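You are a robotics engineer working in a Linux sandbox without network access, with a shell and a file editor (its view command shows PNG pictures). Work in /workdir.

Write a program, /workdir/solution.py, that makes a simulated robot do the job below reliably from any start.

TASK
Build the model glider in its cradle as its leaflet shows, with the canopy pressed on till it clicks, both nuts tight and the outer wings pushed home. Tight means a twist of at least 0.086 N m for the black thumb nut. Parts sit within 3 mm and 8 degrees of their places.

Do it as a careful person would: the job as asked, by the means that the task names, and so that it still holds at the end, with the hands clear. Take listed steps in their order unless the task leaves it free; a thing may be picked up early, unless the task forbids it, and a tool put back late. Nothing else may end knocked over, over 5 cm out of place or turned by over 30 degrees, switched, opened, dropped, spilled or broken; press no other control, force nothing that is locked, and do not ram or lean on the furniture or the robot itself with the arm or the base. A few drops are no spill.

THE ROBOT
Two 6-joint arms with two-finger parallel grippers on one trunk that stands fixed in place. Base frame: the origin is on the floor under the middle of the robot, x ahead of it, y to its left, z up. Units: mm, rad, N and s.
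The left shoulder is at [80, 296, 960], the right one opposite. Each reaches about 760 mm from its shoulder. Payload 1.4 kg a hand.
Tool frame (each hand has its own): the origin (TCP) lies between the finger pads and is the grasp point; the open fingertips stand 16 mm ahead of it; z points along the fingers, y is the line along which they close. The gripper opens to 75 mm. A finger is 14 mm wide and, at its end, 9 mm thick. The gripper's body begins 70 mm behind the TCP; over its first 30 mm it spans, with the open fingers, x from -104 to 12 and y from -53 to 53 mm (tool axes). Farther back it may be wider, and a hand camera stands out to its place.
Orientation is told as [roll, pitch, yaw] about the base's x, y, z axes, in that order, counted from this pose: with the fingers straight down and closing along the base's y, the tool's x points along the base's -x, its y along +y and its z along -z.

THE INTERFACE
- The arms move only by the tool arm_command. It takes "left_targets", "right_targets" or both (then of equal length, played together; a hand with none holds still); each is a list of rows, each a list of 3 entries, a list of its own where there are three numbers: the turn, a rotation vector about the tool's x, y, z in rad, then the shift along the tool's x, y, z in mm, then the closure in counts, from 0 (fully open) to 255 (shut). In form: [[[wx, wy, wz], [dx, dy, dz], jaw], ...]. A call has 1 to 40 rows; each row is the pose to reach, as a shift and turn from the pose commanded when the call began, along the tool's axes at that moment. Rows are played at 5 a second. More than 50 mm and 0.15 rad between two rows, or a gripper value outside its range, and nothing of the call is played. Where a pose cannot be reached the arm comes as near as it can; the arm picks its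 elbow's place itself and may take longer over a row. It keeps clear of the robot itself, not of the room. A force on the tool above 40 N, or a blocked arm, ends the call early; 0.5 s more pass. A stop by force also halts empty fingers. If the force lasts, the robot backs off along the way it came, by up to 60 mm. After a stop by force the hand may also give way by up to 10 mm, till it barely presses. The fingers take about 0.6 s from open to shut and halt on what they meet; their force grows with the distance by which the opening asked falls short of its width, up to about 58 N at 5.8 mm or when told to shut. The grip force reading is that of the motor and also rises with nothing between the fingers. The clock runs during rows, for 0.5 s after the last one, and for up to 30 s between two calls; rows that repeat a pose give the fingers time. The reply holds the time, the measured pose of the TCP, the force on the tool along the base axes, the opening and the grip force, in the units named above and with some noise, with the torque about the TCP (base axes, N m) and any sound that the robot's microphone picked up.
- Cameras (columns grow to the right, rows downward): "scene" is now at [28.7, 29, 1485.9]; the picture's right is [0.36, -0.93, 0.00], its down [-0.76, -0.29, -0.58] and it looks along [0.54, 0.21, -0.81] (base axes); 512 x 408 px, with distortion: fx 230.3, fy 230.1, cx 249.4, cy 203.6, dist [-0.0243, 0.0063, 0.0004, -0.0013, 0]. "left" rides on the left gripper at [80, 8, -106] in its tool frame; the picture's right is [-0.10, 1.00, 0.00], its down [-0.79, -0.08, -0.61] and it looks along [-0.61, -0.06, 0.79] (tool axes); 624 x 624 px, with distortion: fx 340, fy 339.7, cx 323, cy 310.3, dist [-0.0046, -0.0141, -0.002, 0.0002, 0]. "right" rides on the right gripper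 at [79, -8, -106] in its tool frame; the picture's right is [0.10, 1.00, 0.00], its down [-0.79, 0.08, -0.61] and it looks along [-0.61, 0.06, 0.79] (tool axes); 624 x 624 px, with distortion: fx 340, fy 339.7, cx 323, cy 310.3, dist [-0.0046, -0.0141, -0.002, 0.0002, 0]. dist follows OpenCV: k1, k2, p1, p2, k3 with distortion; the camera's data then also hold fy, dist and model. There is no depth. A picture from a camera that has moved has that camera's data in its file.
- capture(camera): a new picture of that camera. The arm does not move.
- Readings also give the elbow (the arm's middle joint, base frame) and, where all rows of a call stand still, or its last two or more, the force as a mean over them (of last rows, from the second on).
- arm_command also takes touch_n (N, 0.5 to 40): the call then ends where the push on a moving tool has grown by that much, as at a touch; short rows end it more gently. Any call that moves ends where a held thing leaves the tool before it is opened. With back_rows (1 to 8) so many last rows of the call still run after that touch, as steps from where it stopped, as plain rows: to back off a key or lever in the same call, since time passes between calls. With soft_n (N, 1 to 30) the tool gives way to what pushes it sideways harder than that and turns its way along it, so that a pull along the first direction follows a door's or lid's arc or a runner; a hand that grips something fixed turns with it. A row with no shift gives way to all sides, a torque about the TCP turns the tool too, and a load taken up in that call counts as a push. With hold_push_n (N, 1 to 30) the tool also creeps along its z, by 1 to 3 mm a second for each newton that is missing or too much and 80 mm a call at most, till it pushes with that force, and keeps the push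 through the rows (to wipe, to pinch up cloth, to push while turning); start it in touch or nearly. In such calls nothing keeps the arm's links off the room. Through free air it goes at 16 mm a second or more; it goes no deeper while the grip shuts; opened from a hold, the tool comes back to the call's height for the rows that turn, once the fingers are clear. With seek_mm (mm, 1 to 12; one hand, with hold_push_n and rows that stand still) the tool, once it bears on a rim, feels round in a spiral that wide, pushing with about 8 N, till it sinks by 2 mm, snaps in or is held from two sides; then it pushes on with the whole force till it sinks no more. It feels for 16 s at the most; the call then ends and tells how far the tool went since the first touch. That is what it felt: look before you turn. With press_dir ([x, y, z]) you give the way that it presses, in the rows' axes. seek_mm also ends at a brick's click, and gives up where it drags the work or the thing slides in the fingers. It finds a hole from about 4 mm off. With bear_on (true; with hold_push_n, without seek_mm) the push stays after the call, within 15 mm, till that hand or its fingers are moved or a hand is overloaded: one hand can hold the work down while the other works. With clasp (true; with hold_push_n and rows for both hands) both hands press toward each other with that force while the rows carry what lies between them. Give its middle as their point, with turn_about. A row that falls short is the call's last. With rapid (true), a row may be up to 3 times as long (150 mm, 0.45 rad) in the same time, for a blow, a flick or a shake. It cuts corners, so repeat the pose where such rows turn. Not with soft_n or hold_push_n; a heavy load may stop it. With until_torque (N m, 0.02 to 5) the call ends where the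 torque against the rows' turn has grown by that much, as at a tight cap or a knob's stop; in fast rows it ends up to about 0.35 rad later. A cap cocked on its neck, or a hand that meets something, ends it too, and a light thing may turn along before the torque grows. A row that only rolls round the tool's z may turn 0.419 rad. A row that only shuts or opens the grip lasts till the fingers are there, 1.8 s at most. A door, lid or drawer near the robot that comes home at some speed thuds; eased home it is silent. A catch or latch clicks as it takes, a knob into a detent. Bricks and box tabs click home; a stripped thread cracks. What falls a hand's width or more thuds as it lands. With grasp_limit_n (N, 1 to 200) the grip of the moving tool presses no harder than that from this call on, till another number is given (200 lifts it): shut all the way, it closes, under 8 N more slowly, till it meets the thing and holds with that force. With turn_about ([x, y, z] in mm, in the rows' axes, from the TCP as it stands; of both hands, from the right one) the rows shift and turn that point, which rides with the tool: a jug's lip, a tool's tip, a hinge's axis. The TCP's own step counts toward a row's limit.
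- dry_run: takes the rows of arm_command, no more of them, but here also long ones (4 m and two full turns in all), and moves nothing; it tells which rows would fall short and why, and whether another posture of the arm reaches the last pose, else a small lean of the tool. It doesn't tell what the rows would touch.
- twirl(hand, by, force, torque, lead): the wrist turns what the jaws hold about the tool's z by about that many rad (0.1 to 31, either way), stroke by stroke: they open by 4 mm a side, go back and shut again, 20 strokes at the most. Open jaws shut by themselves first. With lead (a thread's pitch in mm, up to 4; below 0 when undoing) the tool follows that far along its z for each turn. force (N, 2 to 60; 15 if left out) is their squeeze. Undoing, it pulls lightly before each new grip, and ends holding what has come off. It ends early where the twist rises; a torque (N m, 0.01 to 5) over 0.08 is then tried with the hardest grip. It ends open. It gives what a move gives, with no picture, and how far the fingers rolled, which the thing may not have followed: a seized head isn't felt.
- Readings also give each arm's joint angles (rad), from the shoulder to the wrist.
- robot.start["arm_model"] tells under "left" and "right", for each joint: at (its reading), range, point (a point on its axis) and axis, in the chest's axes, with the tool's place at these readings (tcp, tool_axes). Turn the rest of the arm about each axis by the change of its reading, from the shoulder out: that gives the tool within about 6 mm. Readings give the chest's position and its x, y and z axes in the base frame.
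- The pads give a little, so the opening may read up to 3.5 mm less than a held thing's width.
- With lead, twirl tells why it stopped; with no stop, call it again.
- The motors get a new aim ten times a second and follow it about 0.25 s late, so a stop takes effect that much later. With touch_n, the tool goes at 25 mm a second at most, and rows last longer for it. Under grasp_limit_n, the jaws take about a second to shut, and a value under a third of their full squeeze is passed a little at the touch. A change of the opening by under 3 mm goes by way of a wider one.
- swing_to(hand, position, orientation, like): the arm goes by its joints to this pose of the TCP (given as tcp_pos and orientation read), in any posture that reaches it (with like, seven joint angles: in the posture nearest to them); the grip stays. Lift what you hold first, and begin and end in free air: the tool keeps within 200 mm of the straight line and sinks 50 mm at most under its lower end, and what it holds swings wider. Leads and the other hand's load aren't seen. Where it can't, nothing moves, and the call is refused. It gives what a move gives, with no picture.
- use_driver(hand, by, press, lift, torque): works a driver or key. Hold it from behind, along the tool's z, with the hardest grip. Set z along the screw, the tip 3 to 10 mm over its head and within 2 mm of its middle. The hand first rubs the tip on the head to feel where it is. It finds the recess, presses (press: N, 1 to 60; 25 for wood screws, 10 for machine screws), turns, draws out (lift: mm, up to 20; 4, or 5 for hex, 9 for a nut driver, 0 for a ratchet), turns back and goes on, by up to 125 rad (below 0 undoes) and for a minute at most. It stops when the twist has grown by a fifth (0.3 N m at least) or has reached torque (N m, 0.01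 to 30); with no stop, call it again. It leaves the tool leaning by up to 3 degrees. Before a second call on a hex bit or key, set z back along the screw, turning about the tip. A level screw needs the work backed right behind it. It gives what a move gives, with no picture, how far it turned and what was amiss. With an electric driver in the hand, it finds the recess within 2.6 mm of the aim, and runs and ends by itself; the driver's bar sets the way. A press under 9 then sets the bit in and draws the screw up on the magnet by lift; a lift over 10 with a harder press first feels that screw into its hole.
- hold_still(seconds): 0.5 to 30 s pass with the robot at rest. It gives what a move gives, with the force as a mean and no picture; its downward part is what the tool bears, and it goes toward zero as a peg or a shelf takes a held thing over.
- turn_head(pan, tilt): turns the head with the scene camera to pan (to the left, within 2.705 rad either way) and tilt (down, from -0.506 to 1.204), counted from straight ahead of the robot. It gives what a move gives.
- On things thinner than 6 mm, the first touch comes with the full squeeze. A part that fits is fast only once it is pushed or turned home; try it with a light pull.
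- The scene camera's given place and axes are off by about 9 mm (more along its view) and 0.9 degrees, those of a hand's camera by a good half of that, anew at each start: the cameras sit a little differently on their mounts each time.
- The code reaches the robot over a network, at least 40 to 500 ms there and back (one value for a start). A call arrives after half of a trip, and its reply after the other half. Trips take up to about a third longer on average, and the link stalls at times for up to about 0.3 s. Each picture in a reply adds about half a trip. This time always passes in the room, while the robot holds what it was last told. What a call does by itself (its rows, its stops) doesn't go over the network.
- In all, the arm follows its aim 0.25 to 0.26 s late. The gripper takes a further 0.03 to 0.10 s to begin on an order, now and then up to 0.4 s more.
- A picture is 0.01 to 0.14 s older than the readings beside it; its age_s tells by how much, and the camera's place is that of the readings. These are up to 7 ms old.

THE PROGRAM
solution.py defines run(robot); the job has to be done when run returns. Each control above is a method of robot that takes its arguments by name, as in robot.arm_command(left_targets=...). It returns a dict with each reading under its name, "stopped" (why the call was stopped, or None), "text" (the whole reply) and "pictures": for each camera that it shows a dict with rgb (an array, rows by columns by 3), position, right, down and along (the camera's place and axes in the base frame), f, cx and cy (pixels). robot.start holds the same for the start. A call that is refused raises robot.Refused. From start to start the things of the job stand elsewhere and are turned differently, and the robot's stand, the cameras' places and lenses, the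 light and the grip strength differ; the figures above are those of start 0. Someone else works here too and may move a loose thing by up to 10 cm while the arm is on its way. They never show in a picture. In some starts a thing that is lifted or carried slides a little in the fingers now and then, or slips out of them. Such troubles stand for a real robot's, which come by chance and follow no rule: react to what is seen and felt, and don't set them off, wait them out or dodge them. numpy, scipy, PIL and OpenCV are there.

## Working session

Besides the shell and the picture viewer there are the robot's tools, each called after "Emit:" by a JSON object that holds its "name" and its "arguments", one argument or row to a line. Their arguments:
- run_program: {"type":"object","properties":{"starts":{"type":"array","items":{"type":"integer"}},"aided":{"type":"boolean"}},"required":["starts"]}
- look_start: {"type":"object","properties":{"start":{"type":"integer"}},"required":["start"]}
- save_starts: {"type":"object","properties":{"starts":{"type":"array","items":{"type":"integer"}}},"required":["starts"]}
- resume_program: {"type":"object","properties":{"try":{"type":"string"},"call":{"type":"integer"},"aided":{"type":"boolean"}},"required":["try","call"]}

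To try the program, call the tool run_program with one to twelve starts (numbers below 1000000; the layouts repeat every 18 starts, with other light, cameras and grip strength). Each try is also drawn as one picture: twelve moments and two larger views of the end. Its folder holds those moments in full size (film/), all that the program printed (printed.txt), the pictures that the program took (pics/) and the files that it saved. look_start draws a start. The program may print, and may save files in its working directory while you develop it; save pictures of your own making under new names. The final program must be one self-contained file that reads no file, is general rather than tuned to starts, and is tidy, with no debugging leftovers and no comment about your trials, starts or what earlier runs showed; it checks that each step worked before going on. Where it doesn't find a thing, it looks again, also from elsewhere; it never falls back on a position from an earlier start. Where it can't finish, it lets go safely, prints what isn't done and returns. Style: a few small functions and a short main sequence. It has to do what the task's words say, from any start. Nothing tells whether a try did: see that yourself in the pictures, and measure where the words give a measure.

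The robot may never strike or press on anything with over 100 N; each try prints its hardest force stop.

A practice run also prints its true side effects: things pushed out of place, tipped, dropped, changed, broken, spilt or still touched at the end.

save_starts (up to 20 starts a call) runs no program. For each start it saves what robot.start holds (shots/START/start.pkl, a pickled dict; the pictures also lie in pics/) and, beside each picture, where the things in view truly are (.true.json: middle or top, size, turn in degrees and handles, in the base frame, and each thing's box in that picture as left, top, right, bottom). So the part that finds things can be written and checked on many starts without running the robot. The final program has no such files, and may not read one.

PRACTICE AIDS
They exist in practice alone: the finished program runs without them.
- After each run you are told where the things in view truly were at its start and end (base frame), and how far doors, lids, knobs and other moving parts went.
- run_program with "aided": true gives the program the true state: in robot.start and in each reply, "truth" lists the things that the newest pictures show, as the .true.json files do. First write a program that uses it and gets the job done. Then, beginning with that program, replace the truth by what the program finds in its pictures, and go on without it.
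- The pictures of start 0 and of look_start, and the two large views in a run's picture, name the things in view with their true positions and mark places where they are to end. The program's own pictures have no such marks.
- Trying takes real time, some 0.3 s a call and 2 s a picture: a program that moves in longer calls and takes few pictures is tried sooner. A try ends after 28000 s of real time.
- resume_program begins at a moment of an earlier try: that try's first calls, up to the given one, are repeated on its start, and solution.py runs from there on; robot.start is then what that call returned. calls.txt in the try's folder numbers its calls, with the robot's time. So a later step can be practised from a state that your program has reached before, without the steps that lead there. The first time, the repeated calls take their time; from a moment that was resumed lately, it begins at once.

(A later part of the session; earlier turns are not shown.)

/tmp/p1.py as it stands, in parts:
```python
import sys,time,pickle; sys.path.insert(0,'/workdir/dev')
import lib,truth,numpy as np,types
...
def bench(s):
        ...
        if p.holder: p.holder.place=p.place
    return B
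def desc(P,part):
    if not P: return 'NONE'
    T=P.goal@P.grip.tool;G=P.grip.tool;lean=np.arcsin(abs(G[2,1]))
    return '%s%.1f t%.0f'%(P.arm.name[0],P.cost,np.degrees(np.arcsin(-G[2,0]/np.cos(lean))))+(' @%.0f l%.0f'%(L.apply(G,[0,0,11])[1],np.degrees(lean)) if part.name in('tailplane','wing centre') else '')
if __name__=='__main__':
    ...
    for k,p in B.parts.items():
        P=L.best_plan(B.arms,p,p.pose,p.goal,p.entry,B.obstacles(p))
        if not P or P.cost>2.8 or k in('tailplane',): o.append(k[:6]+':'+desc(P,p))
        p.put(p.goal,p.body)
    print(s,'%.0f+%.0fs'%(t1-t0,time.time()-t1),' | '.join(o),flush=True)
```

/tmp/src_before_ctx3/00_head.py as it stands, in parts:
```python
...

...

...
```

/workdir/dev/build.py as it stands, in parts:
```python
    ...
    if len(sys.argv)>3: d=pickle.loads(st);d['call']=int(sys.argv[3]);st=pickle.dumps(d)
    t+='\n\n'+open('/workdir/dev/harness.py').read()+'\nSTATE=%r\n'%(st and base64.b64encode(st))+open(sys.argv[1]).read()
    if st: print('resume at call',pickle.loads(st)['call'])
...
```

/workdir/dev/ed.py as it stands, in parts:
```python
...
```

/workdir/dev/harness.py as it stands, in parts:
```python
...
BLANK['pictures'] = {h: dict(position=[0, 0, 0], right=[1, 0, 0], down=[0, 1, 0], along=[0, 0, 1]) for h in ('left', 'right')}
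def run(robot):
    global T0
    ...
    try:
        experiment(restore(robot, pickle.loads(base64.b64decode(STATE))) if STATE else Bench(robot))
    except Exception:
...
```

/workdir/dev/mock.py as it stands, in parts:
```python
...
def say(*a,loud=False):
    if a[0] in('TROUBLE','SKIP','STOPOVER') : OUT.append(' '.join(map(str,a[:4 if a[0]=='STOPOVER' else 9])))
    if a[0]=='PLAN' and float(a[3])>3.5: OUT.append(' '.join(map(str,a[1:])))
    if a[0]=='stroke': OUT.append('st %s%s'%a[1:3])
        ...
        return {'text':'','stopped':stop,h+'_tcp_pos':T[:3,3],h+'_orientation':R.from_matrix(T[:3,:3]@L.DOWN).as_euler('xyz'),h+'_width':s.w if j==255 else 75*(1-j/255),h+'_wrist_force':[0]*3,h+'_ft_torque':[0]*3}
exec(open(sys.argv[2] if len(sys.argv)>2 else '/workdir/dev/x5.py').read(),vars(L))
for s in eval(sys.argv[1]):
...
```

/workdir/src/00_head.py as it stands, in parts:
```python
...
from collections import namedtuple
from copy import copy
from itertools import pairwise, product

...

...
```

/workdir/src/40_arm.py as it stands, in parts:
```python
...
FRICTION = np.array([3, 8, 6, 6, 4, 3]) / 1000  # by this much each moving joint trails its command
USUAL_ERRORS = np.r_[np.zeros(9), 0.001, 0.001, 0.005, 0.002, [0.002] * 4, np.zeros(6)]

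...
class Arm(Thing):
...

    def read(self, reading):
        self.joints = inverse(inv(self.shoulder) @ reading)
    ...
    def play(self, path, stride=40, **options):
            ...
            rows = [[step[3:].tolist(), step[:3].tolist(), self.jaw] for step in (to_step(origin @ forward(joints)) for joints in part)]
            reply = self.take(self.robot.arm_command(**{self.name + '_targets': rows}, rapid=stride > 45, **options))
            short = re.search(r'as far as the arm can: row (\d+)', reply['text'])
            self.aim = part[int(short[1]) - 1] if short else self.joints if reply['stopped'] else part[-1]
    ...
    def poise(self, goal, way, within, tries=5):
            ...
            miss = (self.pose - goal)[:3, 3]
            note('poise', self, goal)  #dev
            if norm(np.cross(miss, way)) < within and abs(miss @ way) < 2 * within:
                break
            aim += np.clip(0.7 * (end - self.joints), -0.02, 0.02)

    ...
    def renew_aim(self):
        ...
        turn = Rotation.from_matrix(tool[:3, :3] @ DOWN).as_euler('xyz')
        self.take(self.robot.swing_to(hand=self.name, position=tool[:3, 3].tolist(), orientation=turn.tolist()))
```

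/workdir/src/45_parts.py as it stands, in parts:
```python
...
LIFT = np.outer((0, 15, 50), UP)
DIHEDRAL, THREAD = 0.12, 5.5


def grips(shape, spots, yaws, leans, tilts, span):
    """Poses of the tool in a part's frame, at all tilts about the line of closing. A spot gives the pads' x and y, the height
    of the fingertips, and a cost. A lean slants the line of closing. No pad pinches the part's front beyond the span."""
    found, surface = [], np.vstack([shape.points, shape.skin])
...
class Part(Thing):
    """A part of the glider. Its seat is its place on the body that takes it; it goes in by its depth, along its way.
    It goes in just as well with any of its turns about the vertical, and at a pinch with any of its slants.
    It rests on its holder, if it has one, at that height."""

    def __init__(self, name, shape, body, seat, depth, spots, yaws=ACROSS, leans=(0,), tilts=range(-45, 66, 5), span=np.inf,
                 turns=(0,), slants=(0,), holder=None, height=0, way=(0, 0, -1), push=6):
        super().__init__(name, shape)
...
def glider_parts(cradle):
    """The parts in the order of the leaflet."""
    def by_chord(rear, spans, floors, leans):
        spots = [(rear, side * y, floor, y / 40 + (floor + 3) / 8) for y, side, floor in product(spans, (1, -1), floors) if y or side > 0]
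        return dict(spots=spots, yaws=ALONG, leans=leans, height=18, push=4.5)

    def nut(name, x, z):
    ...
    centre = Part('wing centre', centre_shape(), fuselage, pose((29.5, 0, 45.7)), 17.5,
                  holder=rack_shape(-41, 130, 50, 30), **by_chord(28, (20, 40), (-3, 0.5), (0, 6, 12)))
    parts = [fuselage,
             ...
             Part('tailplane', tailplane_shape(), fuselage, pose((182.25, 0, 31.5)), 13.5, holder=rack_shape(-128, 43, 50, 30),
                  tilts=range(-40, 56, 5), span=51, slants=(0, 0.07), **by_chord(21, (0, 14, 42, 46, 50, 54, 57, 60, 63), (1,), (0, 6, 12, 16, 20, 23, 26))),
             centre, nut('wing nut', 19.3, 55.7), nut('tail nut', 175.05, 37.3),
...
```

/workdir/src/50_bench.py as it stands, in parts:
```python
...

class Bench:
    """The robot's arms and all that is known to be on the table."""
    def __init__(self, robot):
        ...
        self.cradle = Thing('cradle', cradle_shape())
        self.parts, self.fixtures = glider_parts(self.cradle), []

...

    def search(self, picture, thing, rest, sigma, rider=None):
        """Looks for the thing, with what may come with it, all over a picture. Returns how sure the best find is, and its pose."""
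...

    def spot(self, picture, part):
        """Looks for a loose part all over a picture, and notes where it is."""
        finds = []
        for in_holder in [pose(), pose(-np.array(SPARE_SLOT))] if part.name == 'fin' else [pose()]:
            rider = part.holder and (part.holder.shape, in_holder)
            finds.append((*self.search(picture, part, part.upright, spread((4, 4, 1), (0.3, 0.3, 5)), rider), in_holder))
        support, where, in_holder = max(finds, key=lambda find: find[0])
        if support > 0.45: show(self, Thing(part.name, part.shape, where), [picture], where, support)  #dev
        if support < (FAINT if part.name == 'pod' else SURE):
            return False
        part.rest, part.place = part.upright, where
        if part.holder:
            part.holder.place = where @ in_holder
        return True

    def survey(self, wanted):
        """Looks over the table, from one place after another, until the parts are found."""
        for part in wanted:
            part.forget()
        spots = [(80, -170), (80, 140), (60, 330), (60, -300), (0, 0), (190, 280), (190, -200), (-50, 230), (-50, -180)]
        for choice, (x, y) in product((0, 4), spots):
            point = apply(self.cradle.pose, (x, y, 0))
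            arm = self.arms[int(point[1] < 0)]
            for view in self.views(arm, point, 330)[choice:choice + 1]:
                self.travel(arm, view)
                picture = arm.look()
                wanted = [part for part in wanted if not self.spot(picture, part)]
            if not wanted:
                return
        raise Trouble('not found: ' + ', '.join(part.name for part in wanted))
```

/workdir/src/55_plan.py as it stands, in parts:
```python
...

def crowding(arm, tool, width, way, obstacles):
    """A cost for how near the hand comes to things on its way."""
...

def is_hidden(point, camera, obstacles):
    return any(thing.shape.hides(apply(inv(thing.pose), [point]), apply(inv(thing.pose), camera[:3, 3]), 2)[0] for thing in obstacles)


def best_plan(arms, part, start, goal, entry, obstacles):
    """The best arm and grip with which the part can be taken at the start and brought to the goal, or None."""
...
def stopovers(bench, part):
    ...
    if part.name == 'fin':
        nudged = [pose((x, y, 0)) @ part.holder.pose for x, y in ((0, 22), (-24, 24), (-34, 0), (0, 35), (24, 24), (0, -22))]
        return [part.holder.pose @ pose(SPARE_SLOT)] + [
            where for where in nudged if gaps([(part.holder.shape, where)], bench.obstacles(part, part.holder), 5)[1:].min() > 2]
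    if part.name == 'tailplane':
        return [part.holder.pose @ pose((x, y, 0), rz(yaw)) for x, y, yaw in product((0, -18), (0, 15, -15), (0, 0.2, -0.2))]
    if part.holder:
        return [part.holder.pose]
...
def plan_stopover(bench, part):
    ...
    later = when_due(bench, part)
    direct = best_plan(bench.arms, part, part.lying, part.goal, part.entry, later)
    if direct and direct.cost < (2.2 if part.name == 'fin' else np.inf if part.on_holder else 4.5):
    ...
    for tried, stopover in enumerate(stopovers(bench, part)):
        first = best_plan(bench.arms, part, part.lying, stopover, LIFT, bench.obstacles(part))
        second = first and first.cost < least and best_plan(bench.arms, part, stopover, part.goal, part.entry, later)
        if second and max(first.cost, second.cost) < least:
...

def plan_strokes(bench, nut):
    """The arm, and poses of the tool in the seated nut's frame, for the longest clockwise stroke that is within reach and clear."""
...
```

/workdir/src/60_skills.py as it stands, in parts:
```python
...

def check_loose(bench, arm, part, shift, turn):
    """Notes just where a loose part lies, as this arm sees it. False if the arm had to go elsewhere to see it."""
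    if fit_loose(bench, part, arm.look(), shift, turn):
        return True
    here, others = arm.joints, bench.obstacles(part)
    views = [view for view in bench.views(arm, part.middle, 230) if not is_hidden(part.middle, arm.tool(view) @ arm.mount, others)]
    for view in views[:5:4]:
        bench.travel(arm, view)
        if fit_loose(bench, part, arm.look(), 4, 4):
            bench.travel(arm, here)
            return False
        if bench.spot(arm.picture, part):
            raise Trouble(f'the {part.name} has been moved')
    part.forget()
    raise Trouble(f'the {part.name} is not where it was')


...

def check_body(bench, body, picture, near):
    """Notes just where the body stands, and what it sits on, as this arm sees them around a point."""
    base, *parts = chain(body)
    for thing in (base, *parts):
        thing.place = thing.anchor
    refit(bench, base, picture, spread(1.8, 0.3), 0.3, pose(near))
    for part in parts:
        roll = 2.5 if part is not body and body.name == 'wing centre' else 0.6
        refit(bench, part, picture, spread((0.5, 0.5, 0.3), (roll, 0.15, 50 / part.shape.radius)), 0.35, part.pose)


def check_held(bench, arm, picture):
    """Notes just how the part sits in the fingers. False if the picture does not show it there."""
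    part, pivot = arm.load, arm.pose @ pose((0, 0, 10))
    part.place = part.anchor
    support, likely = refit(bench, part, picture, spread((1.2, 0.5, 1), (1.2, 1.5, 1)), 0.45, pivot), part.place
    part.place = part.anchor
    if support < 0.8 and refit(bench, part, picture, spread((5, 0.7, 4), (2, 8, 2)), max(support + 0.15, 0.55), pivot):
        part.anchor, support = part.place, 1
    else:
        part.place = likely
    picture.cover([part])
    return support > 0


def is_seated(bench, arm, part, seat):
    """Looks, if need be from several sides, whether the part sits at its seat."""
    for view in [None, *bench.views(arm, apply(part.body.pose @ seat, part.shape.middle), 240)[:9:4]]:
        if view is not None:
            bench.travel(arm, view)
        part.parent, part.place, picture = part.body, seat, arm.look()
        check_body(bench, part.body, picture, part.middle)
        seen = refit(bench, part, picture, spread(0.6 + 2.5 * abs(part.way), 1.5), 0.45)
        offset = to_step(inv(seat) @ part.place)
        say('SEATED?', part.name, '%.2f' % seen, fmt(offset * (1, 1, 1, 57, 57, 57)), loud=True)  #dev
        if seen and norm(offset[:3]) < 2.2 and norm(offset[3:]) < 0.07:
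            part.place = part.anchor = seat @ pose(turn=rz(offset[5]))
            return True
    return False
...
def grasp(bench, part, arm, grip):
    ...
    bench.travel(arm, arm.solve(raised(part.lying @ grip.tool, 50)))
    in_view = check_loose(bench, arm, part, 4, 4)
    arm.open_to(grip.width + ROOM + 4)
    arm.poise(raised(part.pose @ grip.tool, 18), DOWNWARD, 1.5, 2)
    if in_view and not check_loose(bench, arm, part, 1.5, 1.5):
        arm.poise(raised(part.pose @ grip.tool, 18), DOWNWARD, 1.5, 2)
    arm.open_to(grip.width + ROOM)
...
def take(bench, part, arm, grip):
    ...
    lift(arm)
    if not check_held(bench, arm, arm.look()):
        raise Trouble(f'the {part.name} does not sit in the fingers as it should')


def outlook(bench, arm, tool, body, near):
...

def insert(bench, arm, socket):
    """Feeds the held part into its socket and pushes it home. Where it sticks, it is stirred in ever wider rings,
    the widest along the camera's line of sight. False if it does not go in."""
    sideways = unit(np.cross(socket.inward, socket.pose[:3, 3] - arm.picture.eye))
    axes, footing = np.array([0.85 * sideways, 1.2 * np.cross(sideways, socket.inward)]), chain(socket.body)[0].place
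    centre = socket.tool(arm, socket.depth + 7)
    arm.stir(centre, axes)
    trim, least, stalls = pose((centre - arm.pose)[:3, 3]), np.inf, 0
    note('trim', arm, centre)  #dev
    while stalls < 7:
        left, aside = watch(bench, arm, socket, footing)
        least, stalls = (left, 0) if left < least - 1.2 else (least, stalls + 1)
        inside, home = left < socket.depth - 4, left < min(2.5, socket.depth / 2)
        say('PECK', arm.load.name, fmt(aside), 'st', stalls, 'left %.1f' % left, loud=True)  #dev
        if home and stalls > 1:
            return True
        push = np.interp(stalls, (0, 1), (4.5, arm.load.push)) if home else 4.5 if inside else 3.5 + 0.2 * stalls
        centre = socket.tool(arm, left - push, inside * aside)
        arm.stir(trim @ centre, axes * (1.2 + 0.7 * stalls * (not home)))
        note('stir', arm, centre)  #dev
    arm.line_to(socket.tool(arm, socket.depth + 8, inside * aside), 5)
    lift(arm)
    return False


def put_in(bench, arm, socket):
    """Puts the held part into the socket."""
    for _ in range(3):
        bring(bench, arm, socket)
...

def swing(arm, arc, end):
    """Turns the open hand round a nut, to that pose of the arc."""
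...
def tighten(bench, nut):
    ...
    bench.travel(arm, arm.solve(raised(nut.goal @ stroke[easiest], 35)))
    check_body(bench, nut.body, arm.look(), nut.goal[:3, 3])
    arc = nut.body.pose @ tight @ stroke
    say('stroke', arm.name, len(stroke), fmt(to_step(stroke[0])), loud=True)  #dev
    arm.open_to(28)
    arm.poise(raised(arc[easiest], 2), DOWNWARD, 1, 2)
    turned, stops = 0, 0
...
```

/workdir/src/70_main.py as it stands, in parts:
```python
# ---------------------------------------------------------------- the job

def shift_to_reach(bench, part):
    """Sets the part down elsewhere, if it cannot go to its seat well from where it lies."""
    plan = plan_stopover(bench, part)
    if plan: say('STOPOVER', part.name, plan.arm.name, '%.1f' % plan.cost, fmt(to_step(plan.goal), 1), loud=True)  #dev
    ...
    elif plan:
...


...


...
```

```bash
cd /workdir; rm -rf /tmp/src_before23; cp -r src /tmp/src_before23; export OMP_NUM_THREADS=1; cat > /tmp/e1.py <<'EOF'
import sys; sys.path.insert(0,'/workdir/dev')
from ed import *
A,P,B,N,S,M=('src/%s.py'%n for n in ('40_arm','45_parts','50_bench','55_plan','60_skills','70_main'))
# ---- arm
sub(A,"USUAL_ERRORS =","STIFFNESS = np.array([80, 80, 80, 10, 10, 10]) * 1000  # N mm per rad\nUSUAL_ERRORS =")
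sub(A,"""            note('poise', self, goal)  #dev
""","""            note('poise', self, goal)  #dev
            if miss @ way < -7:
                raise Trouble(f'something is in the way of the {self.name} hand')
""")
fn(A,'stir','''    def stir(self, centre, axes, force=(0, 0, 0)):
        """Goes twice round an ellipse with these half-axes and back to its centre, bearing with the force on what is there."""
        count = np.arange(1, 22)
        shifts = np.minimum(1, np.minimum(count, 21 - count) / 3)[:, None] * np.c_[np.cos(0.6 * count), np.sin(0.6 * count)] @ axes
        levers = np.array([(forward(self.joints + 1e-4 * step) - forward(self.joints))[:3, 3] for step in np.eye(6)]) / 1e-4
        path = [self.solve(pose(shift) @ centre) + levers @ force / STIFFNESS for shift in shifts]
        path = [joints for joints in path[:-1] if leeway(joints) > 0.01] + path[-1:]
        self.play(path + FRICTION * np.tanh(np.diff([self.joints, *path], axis=0) / 0.001))
''')
# ---- parts
sub(P,"DIHEDRAL, THREAD = 0.12, 5.5","DIHEDRAL, THREAD, PIN, TAIL_HOLE = 0.12, 5.5, 6.3, pose((-7.2, 0, 0))")
fn(P,'grips','''def fingertips_at(x, y, floor, yaw, tilt, lean=0):
    """The tool's pose with the pads about x and y and the fingertips down to the floor. The tilt is about the line of closing; a lean slants that line."""
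    height = floor + 5 * np.cos(tilt) + 6 * abs(np.sin(tilt))
    return pose((x, y, height), ry(-lean) @ rz(yaw) @ ry(-tilt) @ DOWN) @ pose((0, 0, -11))


def grips(shape, spots, yaws, leans, span):
    """Ways to hold a shape, at spots of (x, y, floor, cost). No pad pinches its front beyond the span."""
    found, surface = [], np.vstack([shape.points, shape.skin])
    for (*spot, cost), yaw, lean, tilt in product(spots, yaws, np.radians(leans), np.radians(range(-45, 66, 5))):
        tool = fingertips_at(*spot, yaw, tilt, lean)
        side, across, depth = apply(inv(tool), surface).T
        between = (side < 6) & (side > 0.87 * depth - 20.5) & (abs(depth) < 16)
        held, on_pads = across[between], across[between & (side > -6)]
        front = min(surface[between][[held.argmin(), held.argmax()]], key=lambda point: point[0])
        if abs(front[1]) < span and np.ptp(held) < np.ptp(on_pads) + 4:
            found.append(Grip(tool @ pose((0, (held.min() + held.max()) / 2, 0)), np.ptp(held), cost + tilt ** 2 + 4 * lean + 30 * lean ** 2))
    return found


def swivel(angle, height=0):
    """The tailplane's pose, from its seat, when it is turned about its stud."""
    return TAIL_HOLE @ pose((0, 0, height), rz(angle)) @ inv(TAIL_HOLE)
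''')
sub(P,"""    It goes in just as well with any of its turns about the vertical, and at a pinch with any of its slants.
""","""    It goes in just as well with any of its turns about the vertical, and at a pinch askew, to be twisted home later.
""")
sub(P,"""leans=(0,), tilts=range(-45, 66, 5), span=np.inf,
                 turns=(0,), slants=(0,), holder""","""leans=(0,), span=np.inf,
                 turns=(0,), askew=(), holder""")
sub(P,"""leans, tilts, span)
        self.turns = np.array([pose(turn=ry(-slant) @ rz(turn)) for turn, slant in product(turns, slants)])
""","""leans, span)
        self.turns = np.array([pose(turn=rz(turn)) for turn in turns])
        self.seatings = np.array([*self.turns, *(swivel(angle, PIN) for angle in askew)])
""")
sub(P,"""    def by_chord(rear, spans, floors, leans):
        spots = [(rear, side * y, floor, y / 40 + (floor + 3) / 8) for y, side, floor in product(spans, (1, -1), floors) if y or side > 0]
        return dict(spots=spots, yaws=ALONG, leans=leans, height=18, push=4.5)
""","""    def by_chord(rear, spans):
        spots = [(rear, side * y, floor, y / 40 + (floor + 3) / 6) for y, side, floor in product(spans, (1, -1), (-3, 0.9))]
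        return dict(spots=spots, yaws=ALONG, leans=(0, 6, 12), height=18, push=4.5)
""")
sub(P,"**by_chord(28, (20, 40), (-3, 0.5), (0, 6, 12)))","**by_chord(28, (20, 40)))")
sub(P,"tilts=range(-40, 56, 5), span=51, slants=(0, 0.07), **by_chord(21, (0, 14, 42, 46, 50, 54, 57, 60, 63), (1,), (0, 6, 12, 16, 20, 23, 26))),",
 "span=51, askew=(0.35, -0.35, 0.6, -0.6, 0.85, -0.85), **by_chord(21, (14, 44, 50))),")
# ---- bench
fn(B,'spot','''    def spot(self, picture, part):
        """Looks for a loose part all over a picture, and notes where it is. False if it is not there."""
        finds = []
        for in_holder in [pose(), pose(-np.array(SPARE_SLOT))] if part.name == 'fin' else [pose()]:
            rider = part.holder and (part.holder.shape, in_holder)
            finds.append((*self.search(picture, part, part.upright, spread((4, 4, 1), (0.3, 0.3, 5)), rider), in_holder))
        support, where, in_holder = max(finds, key=lambda find: find[0])
        if support > 0.45: show(self, Thing(part.name, part.shape, where), [picture], where, support)  #dev
        if support < (FAINT if part.name == 'pod' else SURE):
            return False
        part.rest, part.place = part.upright, where
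        if part.holder:
            part.holder.place = where @ in_holder
        return True
''')
fn(B,'survey','''    def survey(self, wanted):
        """Looks over the table, from one place after another, until the parts are found, if possible from near by."""
        for part in wanted:
            part.forget()
        spots = [(80, -170), (80, 140), (60, 330), (60, -300), (190, 280), (0, 0), (190, -200), (-50, 230), (-50, -180)]
        for choice in (0, 4):
            for point in apply(self.cradle.pose, [(x, y, 0) for x, y in spots]):
                arm = self.arms[int(point[1] < 0)]
                if any(part.place is None or norm(part.middle - point) < 180 for part in wanted):
                    for view in self.views(arm, point, 330)[choice:choice + 1]:
                        self.travel(arm, view)
                        picture = arm.look()
                        wanted = [part for part in wanted if not self.spot(picture, part) or norm(part.middle - picture.eye) > 450]
            wanted = [part for part in wanted if part.place is None]
        if wanted:
            raise Trouble('not found: ' + ', '.join(part.name for part in wanted))
''')
# ---- plan
fn(N,'crowding','''def crowding(arm, tool, width, way, obstacles, weights=1):
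    """A cost for how near the hand comes to the table and the obstacles on its way."""
    nearest = 10
    for shift in way:
        nearest = np.minimum(nearest, gaps(hand_at(arm, pose(shift) @ tool, width + ROOM), obstacles, 10))
        if nearest.min() < 0.8:
            return np.inf
    return (weights * (10 - nearest) ** 2).sum() / 100


def hindrance(arm, part, grip, where, way, obstacles):
    """The crowding of the hand that has the part there. What the part does not rest on is known less well, and counts for more."""
    near = [thing for thing in obstacles if thing.shape.gap(apply(inv(thing.pose), (where @ grip.tool)[None, :3, 3]), 220) < 220]
    weights = np.array([1, 1, *(4 if way is LIFT and thing is not part.holder else 1 for thing in near)])
    return crowding(arm, where @ grip.tool, grip.width, way, [Thing(part.name, part.shape, where), *near], weights)
''')
fn(N,'best_plan','''def best_plan(arms, part, start, ends, entry, obstacles):
    """The best arm and grip with which the part can be taken at the start and brought to one of the ends, or None."""
    def room(arm, grip, where, way):
        key = tuple((where @ grip.tool).round(1).flat)
        if key not in known:
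            known[key] = hindrance(arm, part, grip, where, way, obstacles)
        return known[key]

    tools = np.array([grip.tool for grip in part.grips])
    costs = np.array([strain(arm, start @ tools, LIFT) + strain(arm, ends[:, None] @ tools, entry) for arm in arms])
    costs += np.add.outer([(end[2, 3] > ends[0, 2, 3] + 3) * (1.5 + abs(heading(end))) for end in ends], [grip.cost for grip in part.grips])
    known, best = {}, Plan(np.inf, None, None, None)
    for a, e, g in zip(*np.unravel_index(np.argsort(costs, axis=None), costs.shape)):
        arm, grip, cost = arms[a], part.grips[g], costs[a, e, g]
        if cost >= best.cost or (best.arm and len(known) > 100):
            break
        cost += room(arm, grip, start, LIFT)
        cost += cost < best.cost and is_hidden(apply(start, part.shape.middle), raised(start @ grip.tool @ arm.mount, 30), obstacles)
        if cost < best.cost and cost + room(arm, grip, ends[e], entry) < best.cost:
            best = Plan(cost + room(arm, grip, ends[e], entry), arm, grip, ends[e])
    return best if best.arm else None
''')
sub(N,"""        nudged = [pose((x, y, 0)) @ part.holder.pose for""","""        nudged = [pose((x, y, 0)) @ bench.stand_place for""")
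sub(N,"""    if part.name == 'tailplane':
        return [part.holder.pose @ pose((x, y, 0), rz(yaw)) for x, y, yaw in product((0, -18), (0, 15, -15), (0, 0.2, -0.2))]
""","")
sub(N,"part.lying, part.goal, part.entry, later)","part.lying, part.goal @ part.seatings, part.entry, later)")
sub(N,"part.lying, stopover, LIFT,","part.lying, stopover @ part.turns, LIFT,")
sub(N,"stopover, part.goal, part.entry, later)","stopover, part.goal @ part.seatings, part.entry, later)")
sub(N,'''def plan_strokes(''','''def plan_twist(bench, plate):
    """The arm, and its pose on top of the tailplane, with which that can be twisted home."""
    pressed = copy(plate)
    pressed.grips = [Grip(fingertips_at(3, 0, 7, yaw, tilt), 32, (tilt - 0.3) ** 2 + yaw ** 2)
                     for yaw, tilt in product(np.radians(range(-45, 46, 15)), np.radians(range(10, 61, 5)))]
    plan = best_plan(bench.arms, pressed, plate.pose, plate.goal[None], LIFT, bench.obstacles(plate))
    if not plan:
        raise Trouble(f'neither arm can twist the {plate.name} home')
    return plan.arm, plan.grip.tool


def plan_strokes(''')
sub(B,"self.parts, self.fixtures = glider_parts(self.cradle), []","self.parts, self.fixtures, self.stand_place = glider_parts(self.cradle), [], None")
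# ---- skills
fn(S,'check_loose','''def check_loose(bench, arm, part, shift, turn):
    """Notes just where a loose part lies, as this arm sees it. False if the arm had to go elsewhere to see it."""
    here, others = arm.joints, bench.obstacles(part)
    views = (view for view in bench.views(arm, part.middle, 250) if not is_hidden(part.middle, arm.tool(view) @ arm.mount, others))
    for view in (None, next(views, None), next(islice(views, 3, None), None)):
        if view is not None:
            bench.travel(arm, view)
        if fit_loose(bench, part, arm.look(), *((shift, turn) if view is None else (4, 4))):
            if view is not None:
                bench.travel(arm, here)
            return view is None
        if bench.spot(arm.picture, part):
            raise Trouble(f'the {part.name} lies elsewhere')
    part.forget()
    raise Trouble(f'the {part.name} is not where it was')
''')
fn(S,'check_loose','''def check_loose(bench, arm, part, shift, turn):
    """Notes just where a loose part lies, as this arm sees it. False if the arm had to go elsewhere to see it."""
    here = arm.joints
    for elsewhere in bench.look_around(arm, part.middle, bench.obstacles(part), 2):
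        if fit_loose(bench, part, arm.picture, *((4, 4) if elsewhere else (shift, turn))):
            if elsewhere:
                bench.travel(arm, here)
            return not elsewhere
        if bench.spot(arm.picture, part):
            raise Trouble(f'the {part.name} lies elsewhere')
    part.forget()
    raise Trouble(f'the {part.name} is not where it was')
''')
sub(B,'''    def search(self''','''    def look_around(self, arm, point, blockers, count):
        """Takes a picture from where the arm is, and then, one by one, so many from other places. Yields whether the arm has moved."""
        arm.look()
        yield False
        views = [view for view in self.views(arm, point, 250) if not is_hidden(point, arm.tool(view) @ arm.mount, blockers)]
        for view in views[::max(1, min(4, len(views) // count))][:count]:
            self.travel(arm, view)
            arm.look()
            yield True

    def search(self''')
sub(N,'''def is_hidden(point, camera, obstacles):
    return any(thing.shape.hides(apply(inv(thing.pose), [point]), apply(inv(thing.pose), camera[:3, 3]), 2)[0] for thing in obstacles)


''','')
sub(B,'''class Bench:''','''def is_hidden(point, camera, obstacles):
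    return any(thing.shape.hides(apply(inv(thing.pose), [point]), apply(inv(thing.pose), camera[:3, 3]), 2)[0] for thing in obstacles)


class Bench:''')
fn(S,'check_body','''def check_body(bench, body, picture, near):
    """Notes just where the body stands, and what it sits on, as this arm sees them around a point. False if it does not show."""
    base, *parts = chain(body)
    for thing in (base, *parts):
        thing.place = thing.anchor
    seen = refit(bench, base, picture, spread(1.8, 0.3), 0.3, pose(near))
    for part in parts:
        roll = 2.5 if part is not body and body.name == 'wing centre' else 0.6
        seen = refit(bench, part, picture, spread((0.5, 0.5, 0.3), (roll, 0.15, 50 / part.shape.radius)), 0.35, part.pose)
    return seen > 0
''')
fn(S,'check_held','''def check_held(bench, arm, picture):
    """Notes just how the part sits in the fingers, where it may have slid, mostly downward. False if the picture does not show it there."""
    part, closing = arm.load, arm.pose[:3, 1]
    level = unit(np.cross(closing, UP))
    pivot = pose(apply(arm.pose, (0, 0, 10)), np.c_[level, closing, np.cross(level, closing)])
    part.place = part.anchor
    support, likely = refit(bench, part, picture, spread((1.1, 0.5, 1.1), (1.2, 1.5, 1)), 0.45, pivot), part.place
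    part.place, along = part.anchor, 2 + part.shape.radius / 30
    if support < 0.8 and refit(bench, part, picture, spread((along, 0.7, 4), (2, 8, 2)), max(support + 0.12, 0.55), pivot):
        part.anchor, support = part.place, 1
    else:
        part.place = likely
    picture.cover([part])
    return support > 0
''')
fn(S,'is_seated','''def is_seated(bench, arm, part, seat):
    """Looks, if need be from several sides, whether the part sits at its seat."""
    for _ in bench.look_around(arm, apply(part.body.pose @ seat, part.shape.middle), [], 3):
        part.parent, part.place = part.body, seat
        check_body(bench, part.body, arm.picture, part.middle)
        seen = refit(bench, part, arm.picture, spread(0.6 + 2.5 * abs(part.way), 1.5), 0.45)
        offset = to_step(inv(seat) @ part.place)
        say('SEATED?', part.name, '%.2f' % seen, fmt(offset * (1, 1, 1, 57, 57, 57)), loud=True)  #dev
        if seen and norm(offset[:3]) < 2.2 and norm(offset[3:]) < 0.07:
            part.place = part.anchor = seat @ pose(turn=rz(offset[5]))
            return True
    return False
''')
sub(S,"""    in_view = check_loose(bench, arm, part, 4, 4)
""","""    in_view = check_loose(bench, arm, part, 4, 4)
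    if hindrance(arm, part, grip, part.lying, LIFT, bench.obstacles(part)) == np.inf:
        raise Trouble(f'there is no room to take the {part.name} that way')
    part.grips = [other._replace(cost=other.cost + 0.8 * (separation(other.tool, grip.tool) < 12)) for other in part.grips]
""")
sub(S,"""    check_held(bench, arm, arm.look())
    check_body(bench, socket.body, arm.picture, near)
""","""    check_held(bench, arm, arm.look())
    if not check_body(bench, socket.body, arm.picture, near):
        raise Trouble(f'the {socket.body.name} does not show in its place')
""")
fn(S,'insert','''def insert(bench, arm, socket):
    """Feeds the held part into its socket and pushes it home. Where it sticks, it is stirred in ever wider rings,
    the widest along the camera's line of sight. False if it does not go in."""
    sideways = unit(np.cross(socket.inward, socket.pose[:3, 3] - arm.picture.eye))
    axes, footing = np.array([0.85 * sideways, 1.2 * np.cross(sideways, socket.inward)]), chain(socket.body)[0].place
    centre = socket.tool(arm, socket.depth + 7)
    arm.stir(centre, axes)
    trim, least, stalls, drift = pose((centre - arm.pose)[:3, 3]), np.inf, 0, 0
    note('trim', arm, centre)  #dev
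    while stalls < 8:
        left, aside = watch(bench, arm, socket, footing)
        least, stalls = (left, 0) if left < least - 1.2 else (least, stalls + 1)
        home = left < min(2.5, socket.depth / 2)
        inside = home or left < socket.depth - 4
        say('PECK', arm.load.name, fmt(aside), 'st', stalls, 'left %.1f' % left, loud=True)  #dev
        if left < -7 or norm(aside) > (5 if inside else 8):
            break
        if home and stalls > 1:
            return True
        drift = np.clip(drift * (stalls > 0) - 0.7 * aside * (left < socket.depth + 1.5), -5, 5)
        push = np.interp(stalls, (0, 1), (4.5, arm.load.push)) if home else 4.5 if inside else 3.5 + 0.2 * stalls
        centre = socket.tool(arm, left - push, aside if inside else drift)
        arm.stir(trim @ centre, axes * (1.2 + 0.55 * stalls * (not home)))
        note('stir', arm, centre)  #dev
    arm.line_to(socket.tool(arm, socket.depth + 8, inside * aside), 5)
    lift(arm)
    return False
''')
sub(S,'''def swing(arm''','''def twist_home(bench, plate):
    """Turns the tailplane, which lies askew on its pin, about its stud with the fingertips until it drops onto the pin."""
    arm, touch = plan_twist(bench, plate)
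    bench.travel(arm, arm.solve(raised(plate.pose @ touch, 25)))
    arm.open_to(40)
    check_body(bench, plate.body, arm.look(), plate.middle)
    for count in range(12):
        refit(bench, plate, arm.picture, spread((0.5, 0.5, 2.5), (5, 5, 5)), 0.3, plate.pose @ TAIL_HOLE)
        angle, height = heading(plate.place), apply(inv(plate.goal) @ plate.pose, (10, 0, 0))[2]
        say('TWIST', fmt(to_step(inv(plate.goal) @ plate.pose) * (1, 1, 1, 57, 57, 57)), loud=True)  #dev
        if abs(angle) < 0.05 and height < 1.3:
            break
        hand = angle if count == 0 else hand - np.clip(0.9 * angle, -0.3, 0.3)
        if count == 0:
            arm.line_to(plate.goal @ swivel(hand, PIN + 3) @ touch, 6)
        arm.stir(plate.goal @ swivel(hand, np.clip(height, 0, PIN) - 2) @ touch, np.eye(3)[:2] * (1.5 + 0.2 * count), 2 * DOWNWARD)
        note('twist', arm, plate.goal @ swivel(hand) @ touch)  #dev
        arm.look()
    arm.play([arm.joints])
    lift(arm)
    arm.open_to(75)
    return arm


def swing(arm''')
sub(S,"""    check_body(bench, nut.body, arm.look(), nut.goal[:3, 3])
""","""    check_body(bench, nut.body, arm.look(), nut.goal[:3, 3])
    if not refit(bench, nut, arm.picture, spread((0.7, 0.7, 4), 1), 0.35):
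        nut.forget()
        raise Trouble(f'the {nut.name} is not on its stud')
""")
open('/workdir/'+M,'w').write('''# ---------------------------------------------------------------- the job

def shift_to_reach(bench, part):
    """Sets the part down elsewhere, if it cannot go to its seat well from where it lies."""
    plan = plan_stopover(bench, part)
    if plan: say('STOPOVER', part.name, plan.arm.name, '%.1f' % plan.cost, fmt(to_step(plan.goal), 1), loud=True)  #dev
    if plan and part.name == 'fin' and separation(plan.goal, part.pose) < 60:
        nudge(bench, part, plan.arm, plan.grip, plan.goal)
    elif plan:
        take(bench, part, plan.arm, plan.grip)
        part.rest = part.upright
        set_down(bench, plan.arm, plan.goal)


def find_near_seat(bench, arm, part):
    """Notes where a part has come to lie that is not at its seat, if the last picture shows it nearby."""
    if refit(bench, part, arm.picture, spread(5, 6), 0.55):
        part.put(part.pose, None)
        part.rest = part.pose
    else:
        part.forget()


def mount(bench, part):
    """Puts the part on the glider, and checks that it sits."""
    for last in (False, True):
        plan = best_plan(bench.arms, part, part.lying, part.goal @ part.seatings, part.entry, bench.obstacles(part))
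        if plan:
            break
        if last:
            raise Trouble(f'neither arm can bring the {part.name} to its seat')
        shift_to_reach(bench, part)
    arm, seating = plan.arm, inv(part.goal) @ plan.goal
    say('PLAN', part.name, plan.arm.name, '%.1f' % plan.cost, fmt(to_step(plan.grip.tool @ pose(turn=DOWN)) * (1, 1, 1, 57, 57, 57), 0), 'askew %.2f' % heading(seating) if seating[2, 3] > 1 else '', loud=True)  #dev
    seat, askew = part.seat @ seating, seating[2, 3] > 1
    take(bench, part, arm, plan.grip)
    arm.clicked = False
    put_in(bench, arm, Socket(part.body, seat, part.depth - seating[2, 3], part.way))
    if part.name == 'canopy' and not arm.clicked:
        part.push += 4
        raise Trouble('the canopy has not clicked')
    let_go(arm, part.body)
    if askew:
        part.place = seat
        arm, seat = twist_home(bench, part), part.seat
    if not is_seated(bench, arm, part, seat):
        find_near_seat(bench, arm, part)
        raise Trouble(f'the {part.name} is not at its seat')


def fasten(bench, nut):
    if nut.parent is None:
        mount(bench, nut)
    tighten(bench, nut)


def free_hands(bench):
    """Puts back what a hand still holds, and takes the hands off the work."""
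    for arm in bench.arms:
        if arm.width < 1.5:
            arm.lose_load()
        if arm.load:
            lift(arm)
            set_down(bench, arm, arm.load.origin)
        elif arm.jaw:
            let_go(arm, None)


def persist(step, bench, part):
    """Does a step. After a trouble, frees the hands, looks for the part if need be, and tries anew."""
    for _ in range(8):
        try:
            free_hands(bench)
            if part.place is not None:
                return step(bench, part)
        except Trouble as trouble:
            say('TROUBLE', part.name, trouble, loud=True)  #dev
            last = trouble
        if part.place is None:
            bench.survey([part])
    raise last


def get_ready(bench):
    """Finds the cradle and the parts, and moves those parts that would be hard to get at later."""
    bench.find_cradle()
    for arm in bench.arms:
        arm.renew_aim()
    for arm in bench.arms:
        bench.calibrate(arm)
    bench.survey(list(bench.parts.values()))
    bench.stand_place = bench.parts['fin'].holder.pose
    snapshot(bench, 'surveyed')  #dev
    for name in ('battery', 'weight', 'canopy', 'wing nut', 'tail nut', 'pod', 'fin'):
        persist(shift_to_reach, bench, bench.parts[name])


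def withdraw(bench):
    for _ in range(3):
        with suppress(Trouble):
            free_hands(bench)
            for arm in bench.arms:
                bench.travel_alone(arm, bench.parking(arm))
            return


def run(robot):
    bench = Bench(robot)
    to_do = list(bench.parts.values())
    try:
        get_ready(bench)
        while to_do:
            persist(fasten if 'nut' in to_do[0].name else mount, bench, to_do[0])
            snapshot(bench, to_do[0].name)  #dev
            to_do.pop(0)
    except Trouble as trouble:
        print(f'Stopped, as {trouble}. Not done:', ', '.join(part.name for part in to_do))
        say('STOPPED', trouble, loud=True)  #dev
    withdraw(bench)
''')
sub('src/00_head.py',"from copy import","from contextlib import suppress\nfrom copy import")
sub(B,"raise Trouble('not found: ' + ', '.join(part.name for part in wanted))","raise Trouble(' and '.join(f'the {part.name}' for part in wanted) + ' could not be found')")
sub(A,"""            reply = self.take(self.robot.arm_command(**{self.name + '_targets': rows}, rapid=stride > 45, **options))
""","""            reply = self.order(self.robot.arm_command, **{self.name + '_targets': rows}, rapid=stride > 45, **options)
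""")
sub(A,"""        self.take(self.robot.swing_to(hand=self.name, position=tool[:3, 3].tolist(), orientation=turn.tolist()))""","""        self.order(self.robot.swing_to, hand=self.name, position=tool[:3, 3].tolist(), orientation=turn.tolist())""")
sub(A,"""    def read(self""","""    def order(self, control, **arguments):
        try:
            return self.take(control(**arguments))
        except self.robot.Refused as refusal:
            raise Trouble(f'the {self.name} arm refused a move: {refusal}') from refusal

    def read(self""")
sub('dev/harness.py',"def run(robot):","main = run\ndef run(robot):")
sub('dev/harness.py',"experiment(restore(robot, pickle.loads(base64.b64decode(STATE))) if STATE else Bench(robot))","experiment(restore(robot, pickle.loads(base64.b64decode(STATE))) if STATE else Bench(robot)) if experiment else main(robot)")
open('/workdir/dev/x0.py','w').write('experiment = None\n')
sub('dev/p1.py',"    return B\ndef desc","    B.stand_place=B.parts['fin'].holder.pose\n    return B\ndef desc")
sub('dev/p1.py',"p.pose,p.goal,p.entry","p.pose,p.goal@p.seatings,p.entry")
sub('dev/p1.py',"np.degrees(lean)) if","np.degrees(lean))+' y%.0f'%np.degrees(L.heading(P.goal)) if")
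sub('dev/p1.py',"P.cost>2.8 or k in('tailplane',)","P.cost>3.2 or k in('tailplane','wing centre')")
sub('dev/p1.py',"        p.put(p.goal,p.body)","        if k=='tailplane' and P and P.goal[2,3]>p.goal[2,3]+1:\n            p.put(P.goal,p.body);a,t=L.plan_twist(B,p);o[-1]+=' tw%s t%.0f y%.0f'%(a.name[0],np.degrees(np.arcsin(-t[2,0])),np.degrees(L.heading(t[:3,:3]@L.DOWN)))\n        p.put(p.goal,p.body)")
EOF
python3 /tmp/e1.py && (python3 dev/p1.py "range(0,9)" > /tmp/a.txt 2>&1 & python3 dev/p1.py "range(9,18)" > /tmp/b.txt 2>&1; wait; cat /tmp/a.txt /tmp/b.txt | cut -c1-300)
```

```text
0 6+6s *fin>(610,270,14) l1.4 t35 | *pod>(474,355,90) l1.1 t5 | tailpl:r8.4 t50 @-50 l6 y-34 twl t40 y0 | wing c:r5.6 t40 @-40 l0 y0
1 7+6s *canopy>(394,345,90) l2.2 t-0 | *fin>(613,230,8) l1.4 t35 | *pod>(474,225,90) l1.0 t10 | batter:l3.3 t-5 | tailpl:r5.6 t50 @-50 l0 y-34 twl t45 y15 | wing c:r5.1 t40 @20 l0 y0
2 5+5s *fin>(594,73,3) l1.6 t45 | tailpl:r6.1 t35 @-14 l0 y-49 twr t40 y45 | wing c:r4.8 t30 @20 l0 y0
Traceback (most recent call last):
  File "/workdir/dev/p1.py", line 28, in <module>
    p.put(P.goal,p.body);a,t=L.plan_twist(B,p);o[-1]+=' tw%s t%.0f y%.0f'%(a.name[0],np.degrees(np.arcsin(-t[2,0])),np.degrees(L.heading(t[:3,:3]@L.DOWN)))
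                             ~~~~~~~~~~~~^^^^^
  File "sol.py", line 1203, in plan_twist
sol.Trouble: neither arm can twist the tailplane home
9 6+6s *fin>(570,133,-6) l1.3 t30 | tailpl:r4.9 t35 @-50 l0 y-20 twr t45 y45 | wing c:r4.8 t40 @20 l0 y0
10 6+5s *canopy>(404,495,-45) l3.1 t20 | *pod>(524,515,-45) l1.3 t-0 | tailpl:l5.2 t20 @14 l0 y49 twl t35 y-45 | wing c:l5.1 t25 @-20 l0 y0
11 6+5s *fin>(561,135,10) l1.3 t35 | *pod>(424,365,0) l1.0 t20 | tailpl:r4.9 t35 @-50 l0 y-20 twr t45 y45 | wing c:r4.9 t35 @20 l0 y0
12 6+6s *canopy>(434,315,0) l2.6 t-5 | *fin>(623,49,2) l1.7 t45 | *pod>(434,215,90) l1.1 t20 | tailpl:r5.2 t40 @-50 l0 y-34 twr t45 y45 | wing c:r4.9 t30 @20 l0 y0
13 6+5s *fin>(586,131,4) l1.4 t35 | *pod>(404,325,0) l1.5 t20 | tailpl:r9.7 t-5 @-50 l12 y0 | wing c:r5.8 t20 @40 l0 y0
14 6+5s *tail n>(414,195,-30) l2.1 t20 | weight:r3.3 t5 | tailpl:r3.0 t-15 @-50 l0 y0 | wing c:r5.0 t25 @20 l0 y0
15 11+5s *canopy>(394,365,90) l2.2 t-0 | *tail n>(494,345,14) l4.3 t45 | tailpl:r3.0 t-10 @-50 l0 y0 | wing c:r4.7 t30 @20 l0 y0
16 7+4s *tail n>(414,265,119) l2.1 t20 | *fin>(504,118,2) l1.3 t25 | tailpl:r3.1 t40 @-50 l0 y0 | wing c:r4.7 t30 @20 l0 y0
17 4+4s tailpl:r6.9 t30 @-50 l6 y-34 twr t45 y45 | wing c:r5.2 t25 @20 l0 y0
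```

```bash
cd /workdir; export OMP_NUM_THREADS=1; python3 - <<'EOF'
import sys; sys.path.insert(0,'dev')
from ed import *
sub('src/55_plan.py',"(4 if way is LIFT and thing is not part.holder else 1 for thing in near)","(1 if way is not LIFT or (part.holder and 'holder' in thing.name) else 4 for thing in near)")
EOF
cat > /tmp/t8.py <<'EOF'
import sys; sys.path.insert(0,'/workdir/dev')
import p1,numpy as np
L=p1.L;B=p1.bench(3);p=B.parts['tailplane']
for k in ('fuselage','battery','weight','canopy'): B.parts[k].put(B.parts[k].goal,B.parts[k].body)
P=L.best_plan(B.arms,p,p.pose,p.goal@p.seatings,p.entry,B.obstacles(p));print(p1.desc(P,p))
for arm in B.arms:
  print(arm.name,'rows: tilt; cols: world yaw -90..90')
  for tilt in (35,45,55,65,75):
    o=[]
    for yaw in range(-90,91,10):
        T=p.goal@L.fingertips_at(3,0,7,np.radians(yaw),np.radians(tilt));s=L.strain(arm,T[None],L.LIFT)[0]
        o.append('  . ' if s==np.inf else '%4.1f'%s if L.crowding(arm,T,32,L.LIFT[:1],B.obstacles(p))<np.inf else '  X ')
    print(tilt,''.join(o))
EOF
python3 /tmp/t8.py
```

```text
r5.3 t45 @-50 l0 y-34
left rows: tilt; cols: world yaw -90..90
35   .   .   .   .   .   .   .   .   .   .   .   .   .   .   .   .   .   .   . 
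45   .   .   .   .  0.3 0.2 0.2 0.2 0.2  X   .   .   .   .   .   .   .   .   . 
55   .   .  0.4 0.2 0.1 0.1 0.1 0.1  X   X   X  0.4  .   .   .   .   .   .   . 
65   .  1.0 0.2 0.1 0.1 0.1 0.1  X   X   X   X   X  0.5  .   .   .   .   .   . 
75   .  0.2 0.2  X   X   X   X   X   X   X   X   X   X   .   .   .   .   .   . 
right rows: tilt; cols: world yaw -90..90
35   .   .   .   .   .   .   .   .   .   .   .   .   .   .   .   .   .   .   . 
45   .   .   .   .   .   .   .   .   .   .   .   .   .   .   .   .   .   .   . 
55   .   .   .   .   .   .   .   .   .   X   X  0.2 0.2 0.2 0.2 0.4  .   .   . 
65   .   .   .   .   .   .   .   .   X   X   X   X  0.1 0.1 0.1 0.2 0.2  .   . 
75   .   .   .   .   .   .   .   X   X   X   X   X   X   X   X   X   X   X   . 
```

```bash
cd /workdir; export OMP_NUM_THREADS=1; python3 - <<'EOF'
import sys; sys.path.insert(0,'dev')
from ed import *
sub('src/55_plan.py',"fingertips_at(3, 0, 7, yaw, tilt), 32, (tilt - 0.3) ** 2 + yaw ** 2)","fingertips_at(3, 0, 7.5, yaw, tilt), 32, (tilt - 0.3) ** 2 + yaw ** 2)")
sub('src/55_plan.py',"range(-45, 46, 15)","range(-50, 51, 10)")
sub('src/60_skills.py',"np.clip(height, 0, PIN) - 2)","np.clip(height, 0, PIN) - 3.5)")
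sub('src/60_skills.py',"swivel(hand, PIN + 3)","swivel(hand, PIN + 2)")
EOF
(python3 dev/p1.py "range(0,9)" > /tmp/a.txt 2>&1 & python3 dev/p1.py "range(9,18)" > /tmp/b.txt 2>&1; wait; cat /tmp/a.txt /tmp/b.txt | sed 's/\*[^|]*|//g' | cut -c1-200)
```

```text
0 6+6s   tailpl:r7.4 t50 @-50 l6 y-34 twl t40 y0 | wing c:r3.8 t40 @-40 l0 y0
1 7+6s    batter:l3.3 t-5 | tailpl:r5.4 t50 @-50 l0 y-34 twl t40 y0 | wing c:r3.6 t35 @-40 l0 y0
2 6+7s  tailpl:r5.4 t35 @-14 l0 y-49 twr t40 y40 | wing c:r3.7 t30 @-40 l0 y0
3 5+6s  tailpl:r5.3 t45 @-50 l0 y-34 twl t60 y-40 | wing c:r3.5 t35 @-40 l0 y0
4 8+8s    canopy:l3.2 t-10 | tailpl:r4.6 t45 @-14 l0 y-20 twr t55 y40 | wing c:r3.5 t35 @-40 l0 y0
5 7+7s   tailpl:l7.6 t45 @-50 l6 y0 | wing c:l3.8 t35 @-20 l0 y0
6 7+8s   tailpl:r5.3 t40 @-50 l0 y-49 twl t30 y10 | wing c:r3.7 t30 @-40 l0 y0
7 6+5s   tailpl:r5.6 t50 @-14 l0 y-34 twl t60 y-40 | wing c:r3.5 t35 @-40 l0 y0
8 6+6s batter:r3.4 t55 | tailpl:l6.6 t40 @14 l0 y49 twl t50 y-30 | wing c:r3.6 t35 @-40 l0 y0 | tail n:l4.2 t50
9 7+7s  tailpl:r4.5 t40 @-14 l0 y-20 twr t45 y40 | wing c:r3.6 t30 @-40 l0 y0
10 8+6s   tailpl:l4.4 t25 @50 l6 y0 | wing c:l3.6 t25 @-40 l0 y0
11 8+6s   tailpl:r4.5 t40 @-14 l0 y-20 twr t45 y40 | wing c:r3.5 t30 @-40 l0 y0
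12 7+7s    tailpl:r4.9 t40 @-14 l0 y-34 twr t40 y40 | wing c:r3.6 t30 @-40 l0 y0
13 7+5s   tailpl:r7.5 t-5 @-50 l12 y0 | wing c:r3.9 t15 @40 l0 y0
14 9+7s  weight:r3.3 t5 | tailpl:r2.9 t30 @-50 l0 y0 | wing c:r3.5 t20 @40 l0 y0
15 16+6s   tailpl:r2.9 t-10 @-50 l0 y0 | wing c:r3.6 t30 @-40 l0 y0
16 8+8s   tailpl:r2.9 t35 @-50 l0 y0 | wing c:r3.5 t35 @-40 l0 y0
17 6+6s tailpl:r6.4 t40 @14 l6 y-49 twr t40 y40 | wing c:r3.7 t20 @40 l0 y0
```

```bash
cd /workdir; export OMP_NUM_THREADS=1; python3 - <<'EOF'
import sys; sys.path.insert(0,'dev')
from ed import *
t=open('dev/mock.py').read()
t=t[:t.index("exec(open(sys.argv[2]")]+'''L.Arm.clicked=property(lambda s:True,lambda s,v:None);L.Arm.renew_aim=lambda s:None;Fake.Refused=KeyError;L.print=lambda *a:OUT.append(' '.join(a))
_stir=L.Arm.stir
def stir(s,c,a,f=(0,0,0)):
    _stir(s,c,a,f);p=s.robot.B.parts['tailplane']
    if any(f):
        h=L.heading(p.place);s.n=getattr(s,'n',0)+1
        if s.n>1: h-=np.clip(.9*h,-.3,.3);p.place=p.seat@L.swivel(h,6*(abs(h)>.04))
L.Arm.stir=stir;_B=L.Bench
for s in eval(sys.argv[1]):
    L.Bench=_B;B=p1.bench(s);B.robot=F=Fake(B);OUT.clear();t0=time.time();L.Bench=lambda r:B
    for a in B.arms: a.robot=F
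    B.find_cradle=lambda:0;B.calibrate=lambda a:0;B.survey=lambda w:len(w)>1 or (_ for _ in ()).throw(L.Trouble('survey'))
    try: L.run(F)
    except Exception: OUT.append(traceback.format_exc()[-600:])
    print(s,'%.0fs %d calls'%(time.time()-t0,F.calls),' | '.join(OUT),flush=True)
'''
t=t.replace("if a[0] in('TROUBLE','SKIP','STOPOVER') :","if a[0] in('TROUBLE','SKIP') :").replace("float(a[3])>3.5","float(a[3])>6")
open('dev/mock.py','w').write(t)
EOF
(python3 dev/mock.py "[3,0,8]" > /tmp/a.txt 2>&1 & python3 dev/mock.py "[17,13,1]" > /tmp/b.txt 2>&1; wait; cat /tmp/a.txt /tmp/b.txt | cut -c1-700)
```

```text
3 16s 322 calls st left24 | st left11
0 19s 334 calls tailplane right 7.4 [3 -58 14 35 -43 86] askew -0.60 | st left24 | st left18
8 17s 302 calls tailplane left 6.6 [-0 21 17 -31 -31 -86] askew 0.85 | st left24 | st left11
17 17s 300 calls tailplane right 6.4 [-1 7 11 27 -36 88] askew -0.85 | st right24 | st right13
13 19s 322 calls tailplane right 7.5 [2 -51 10 13 -5 -89]  | st right24 | st right18
1 19s 350 calls st left24 | st left16
```

```bash
cd /workdir; python3 dev/build.py dev/x0.py
```

```text
(no output)
```

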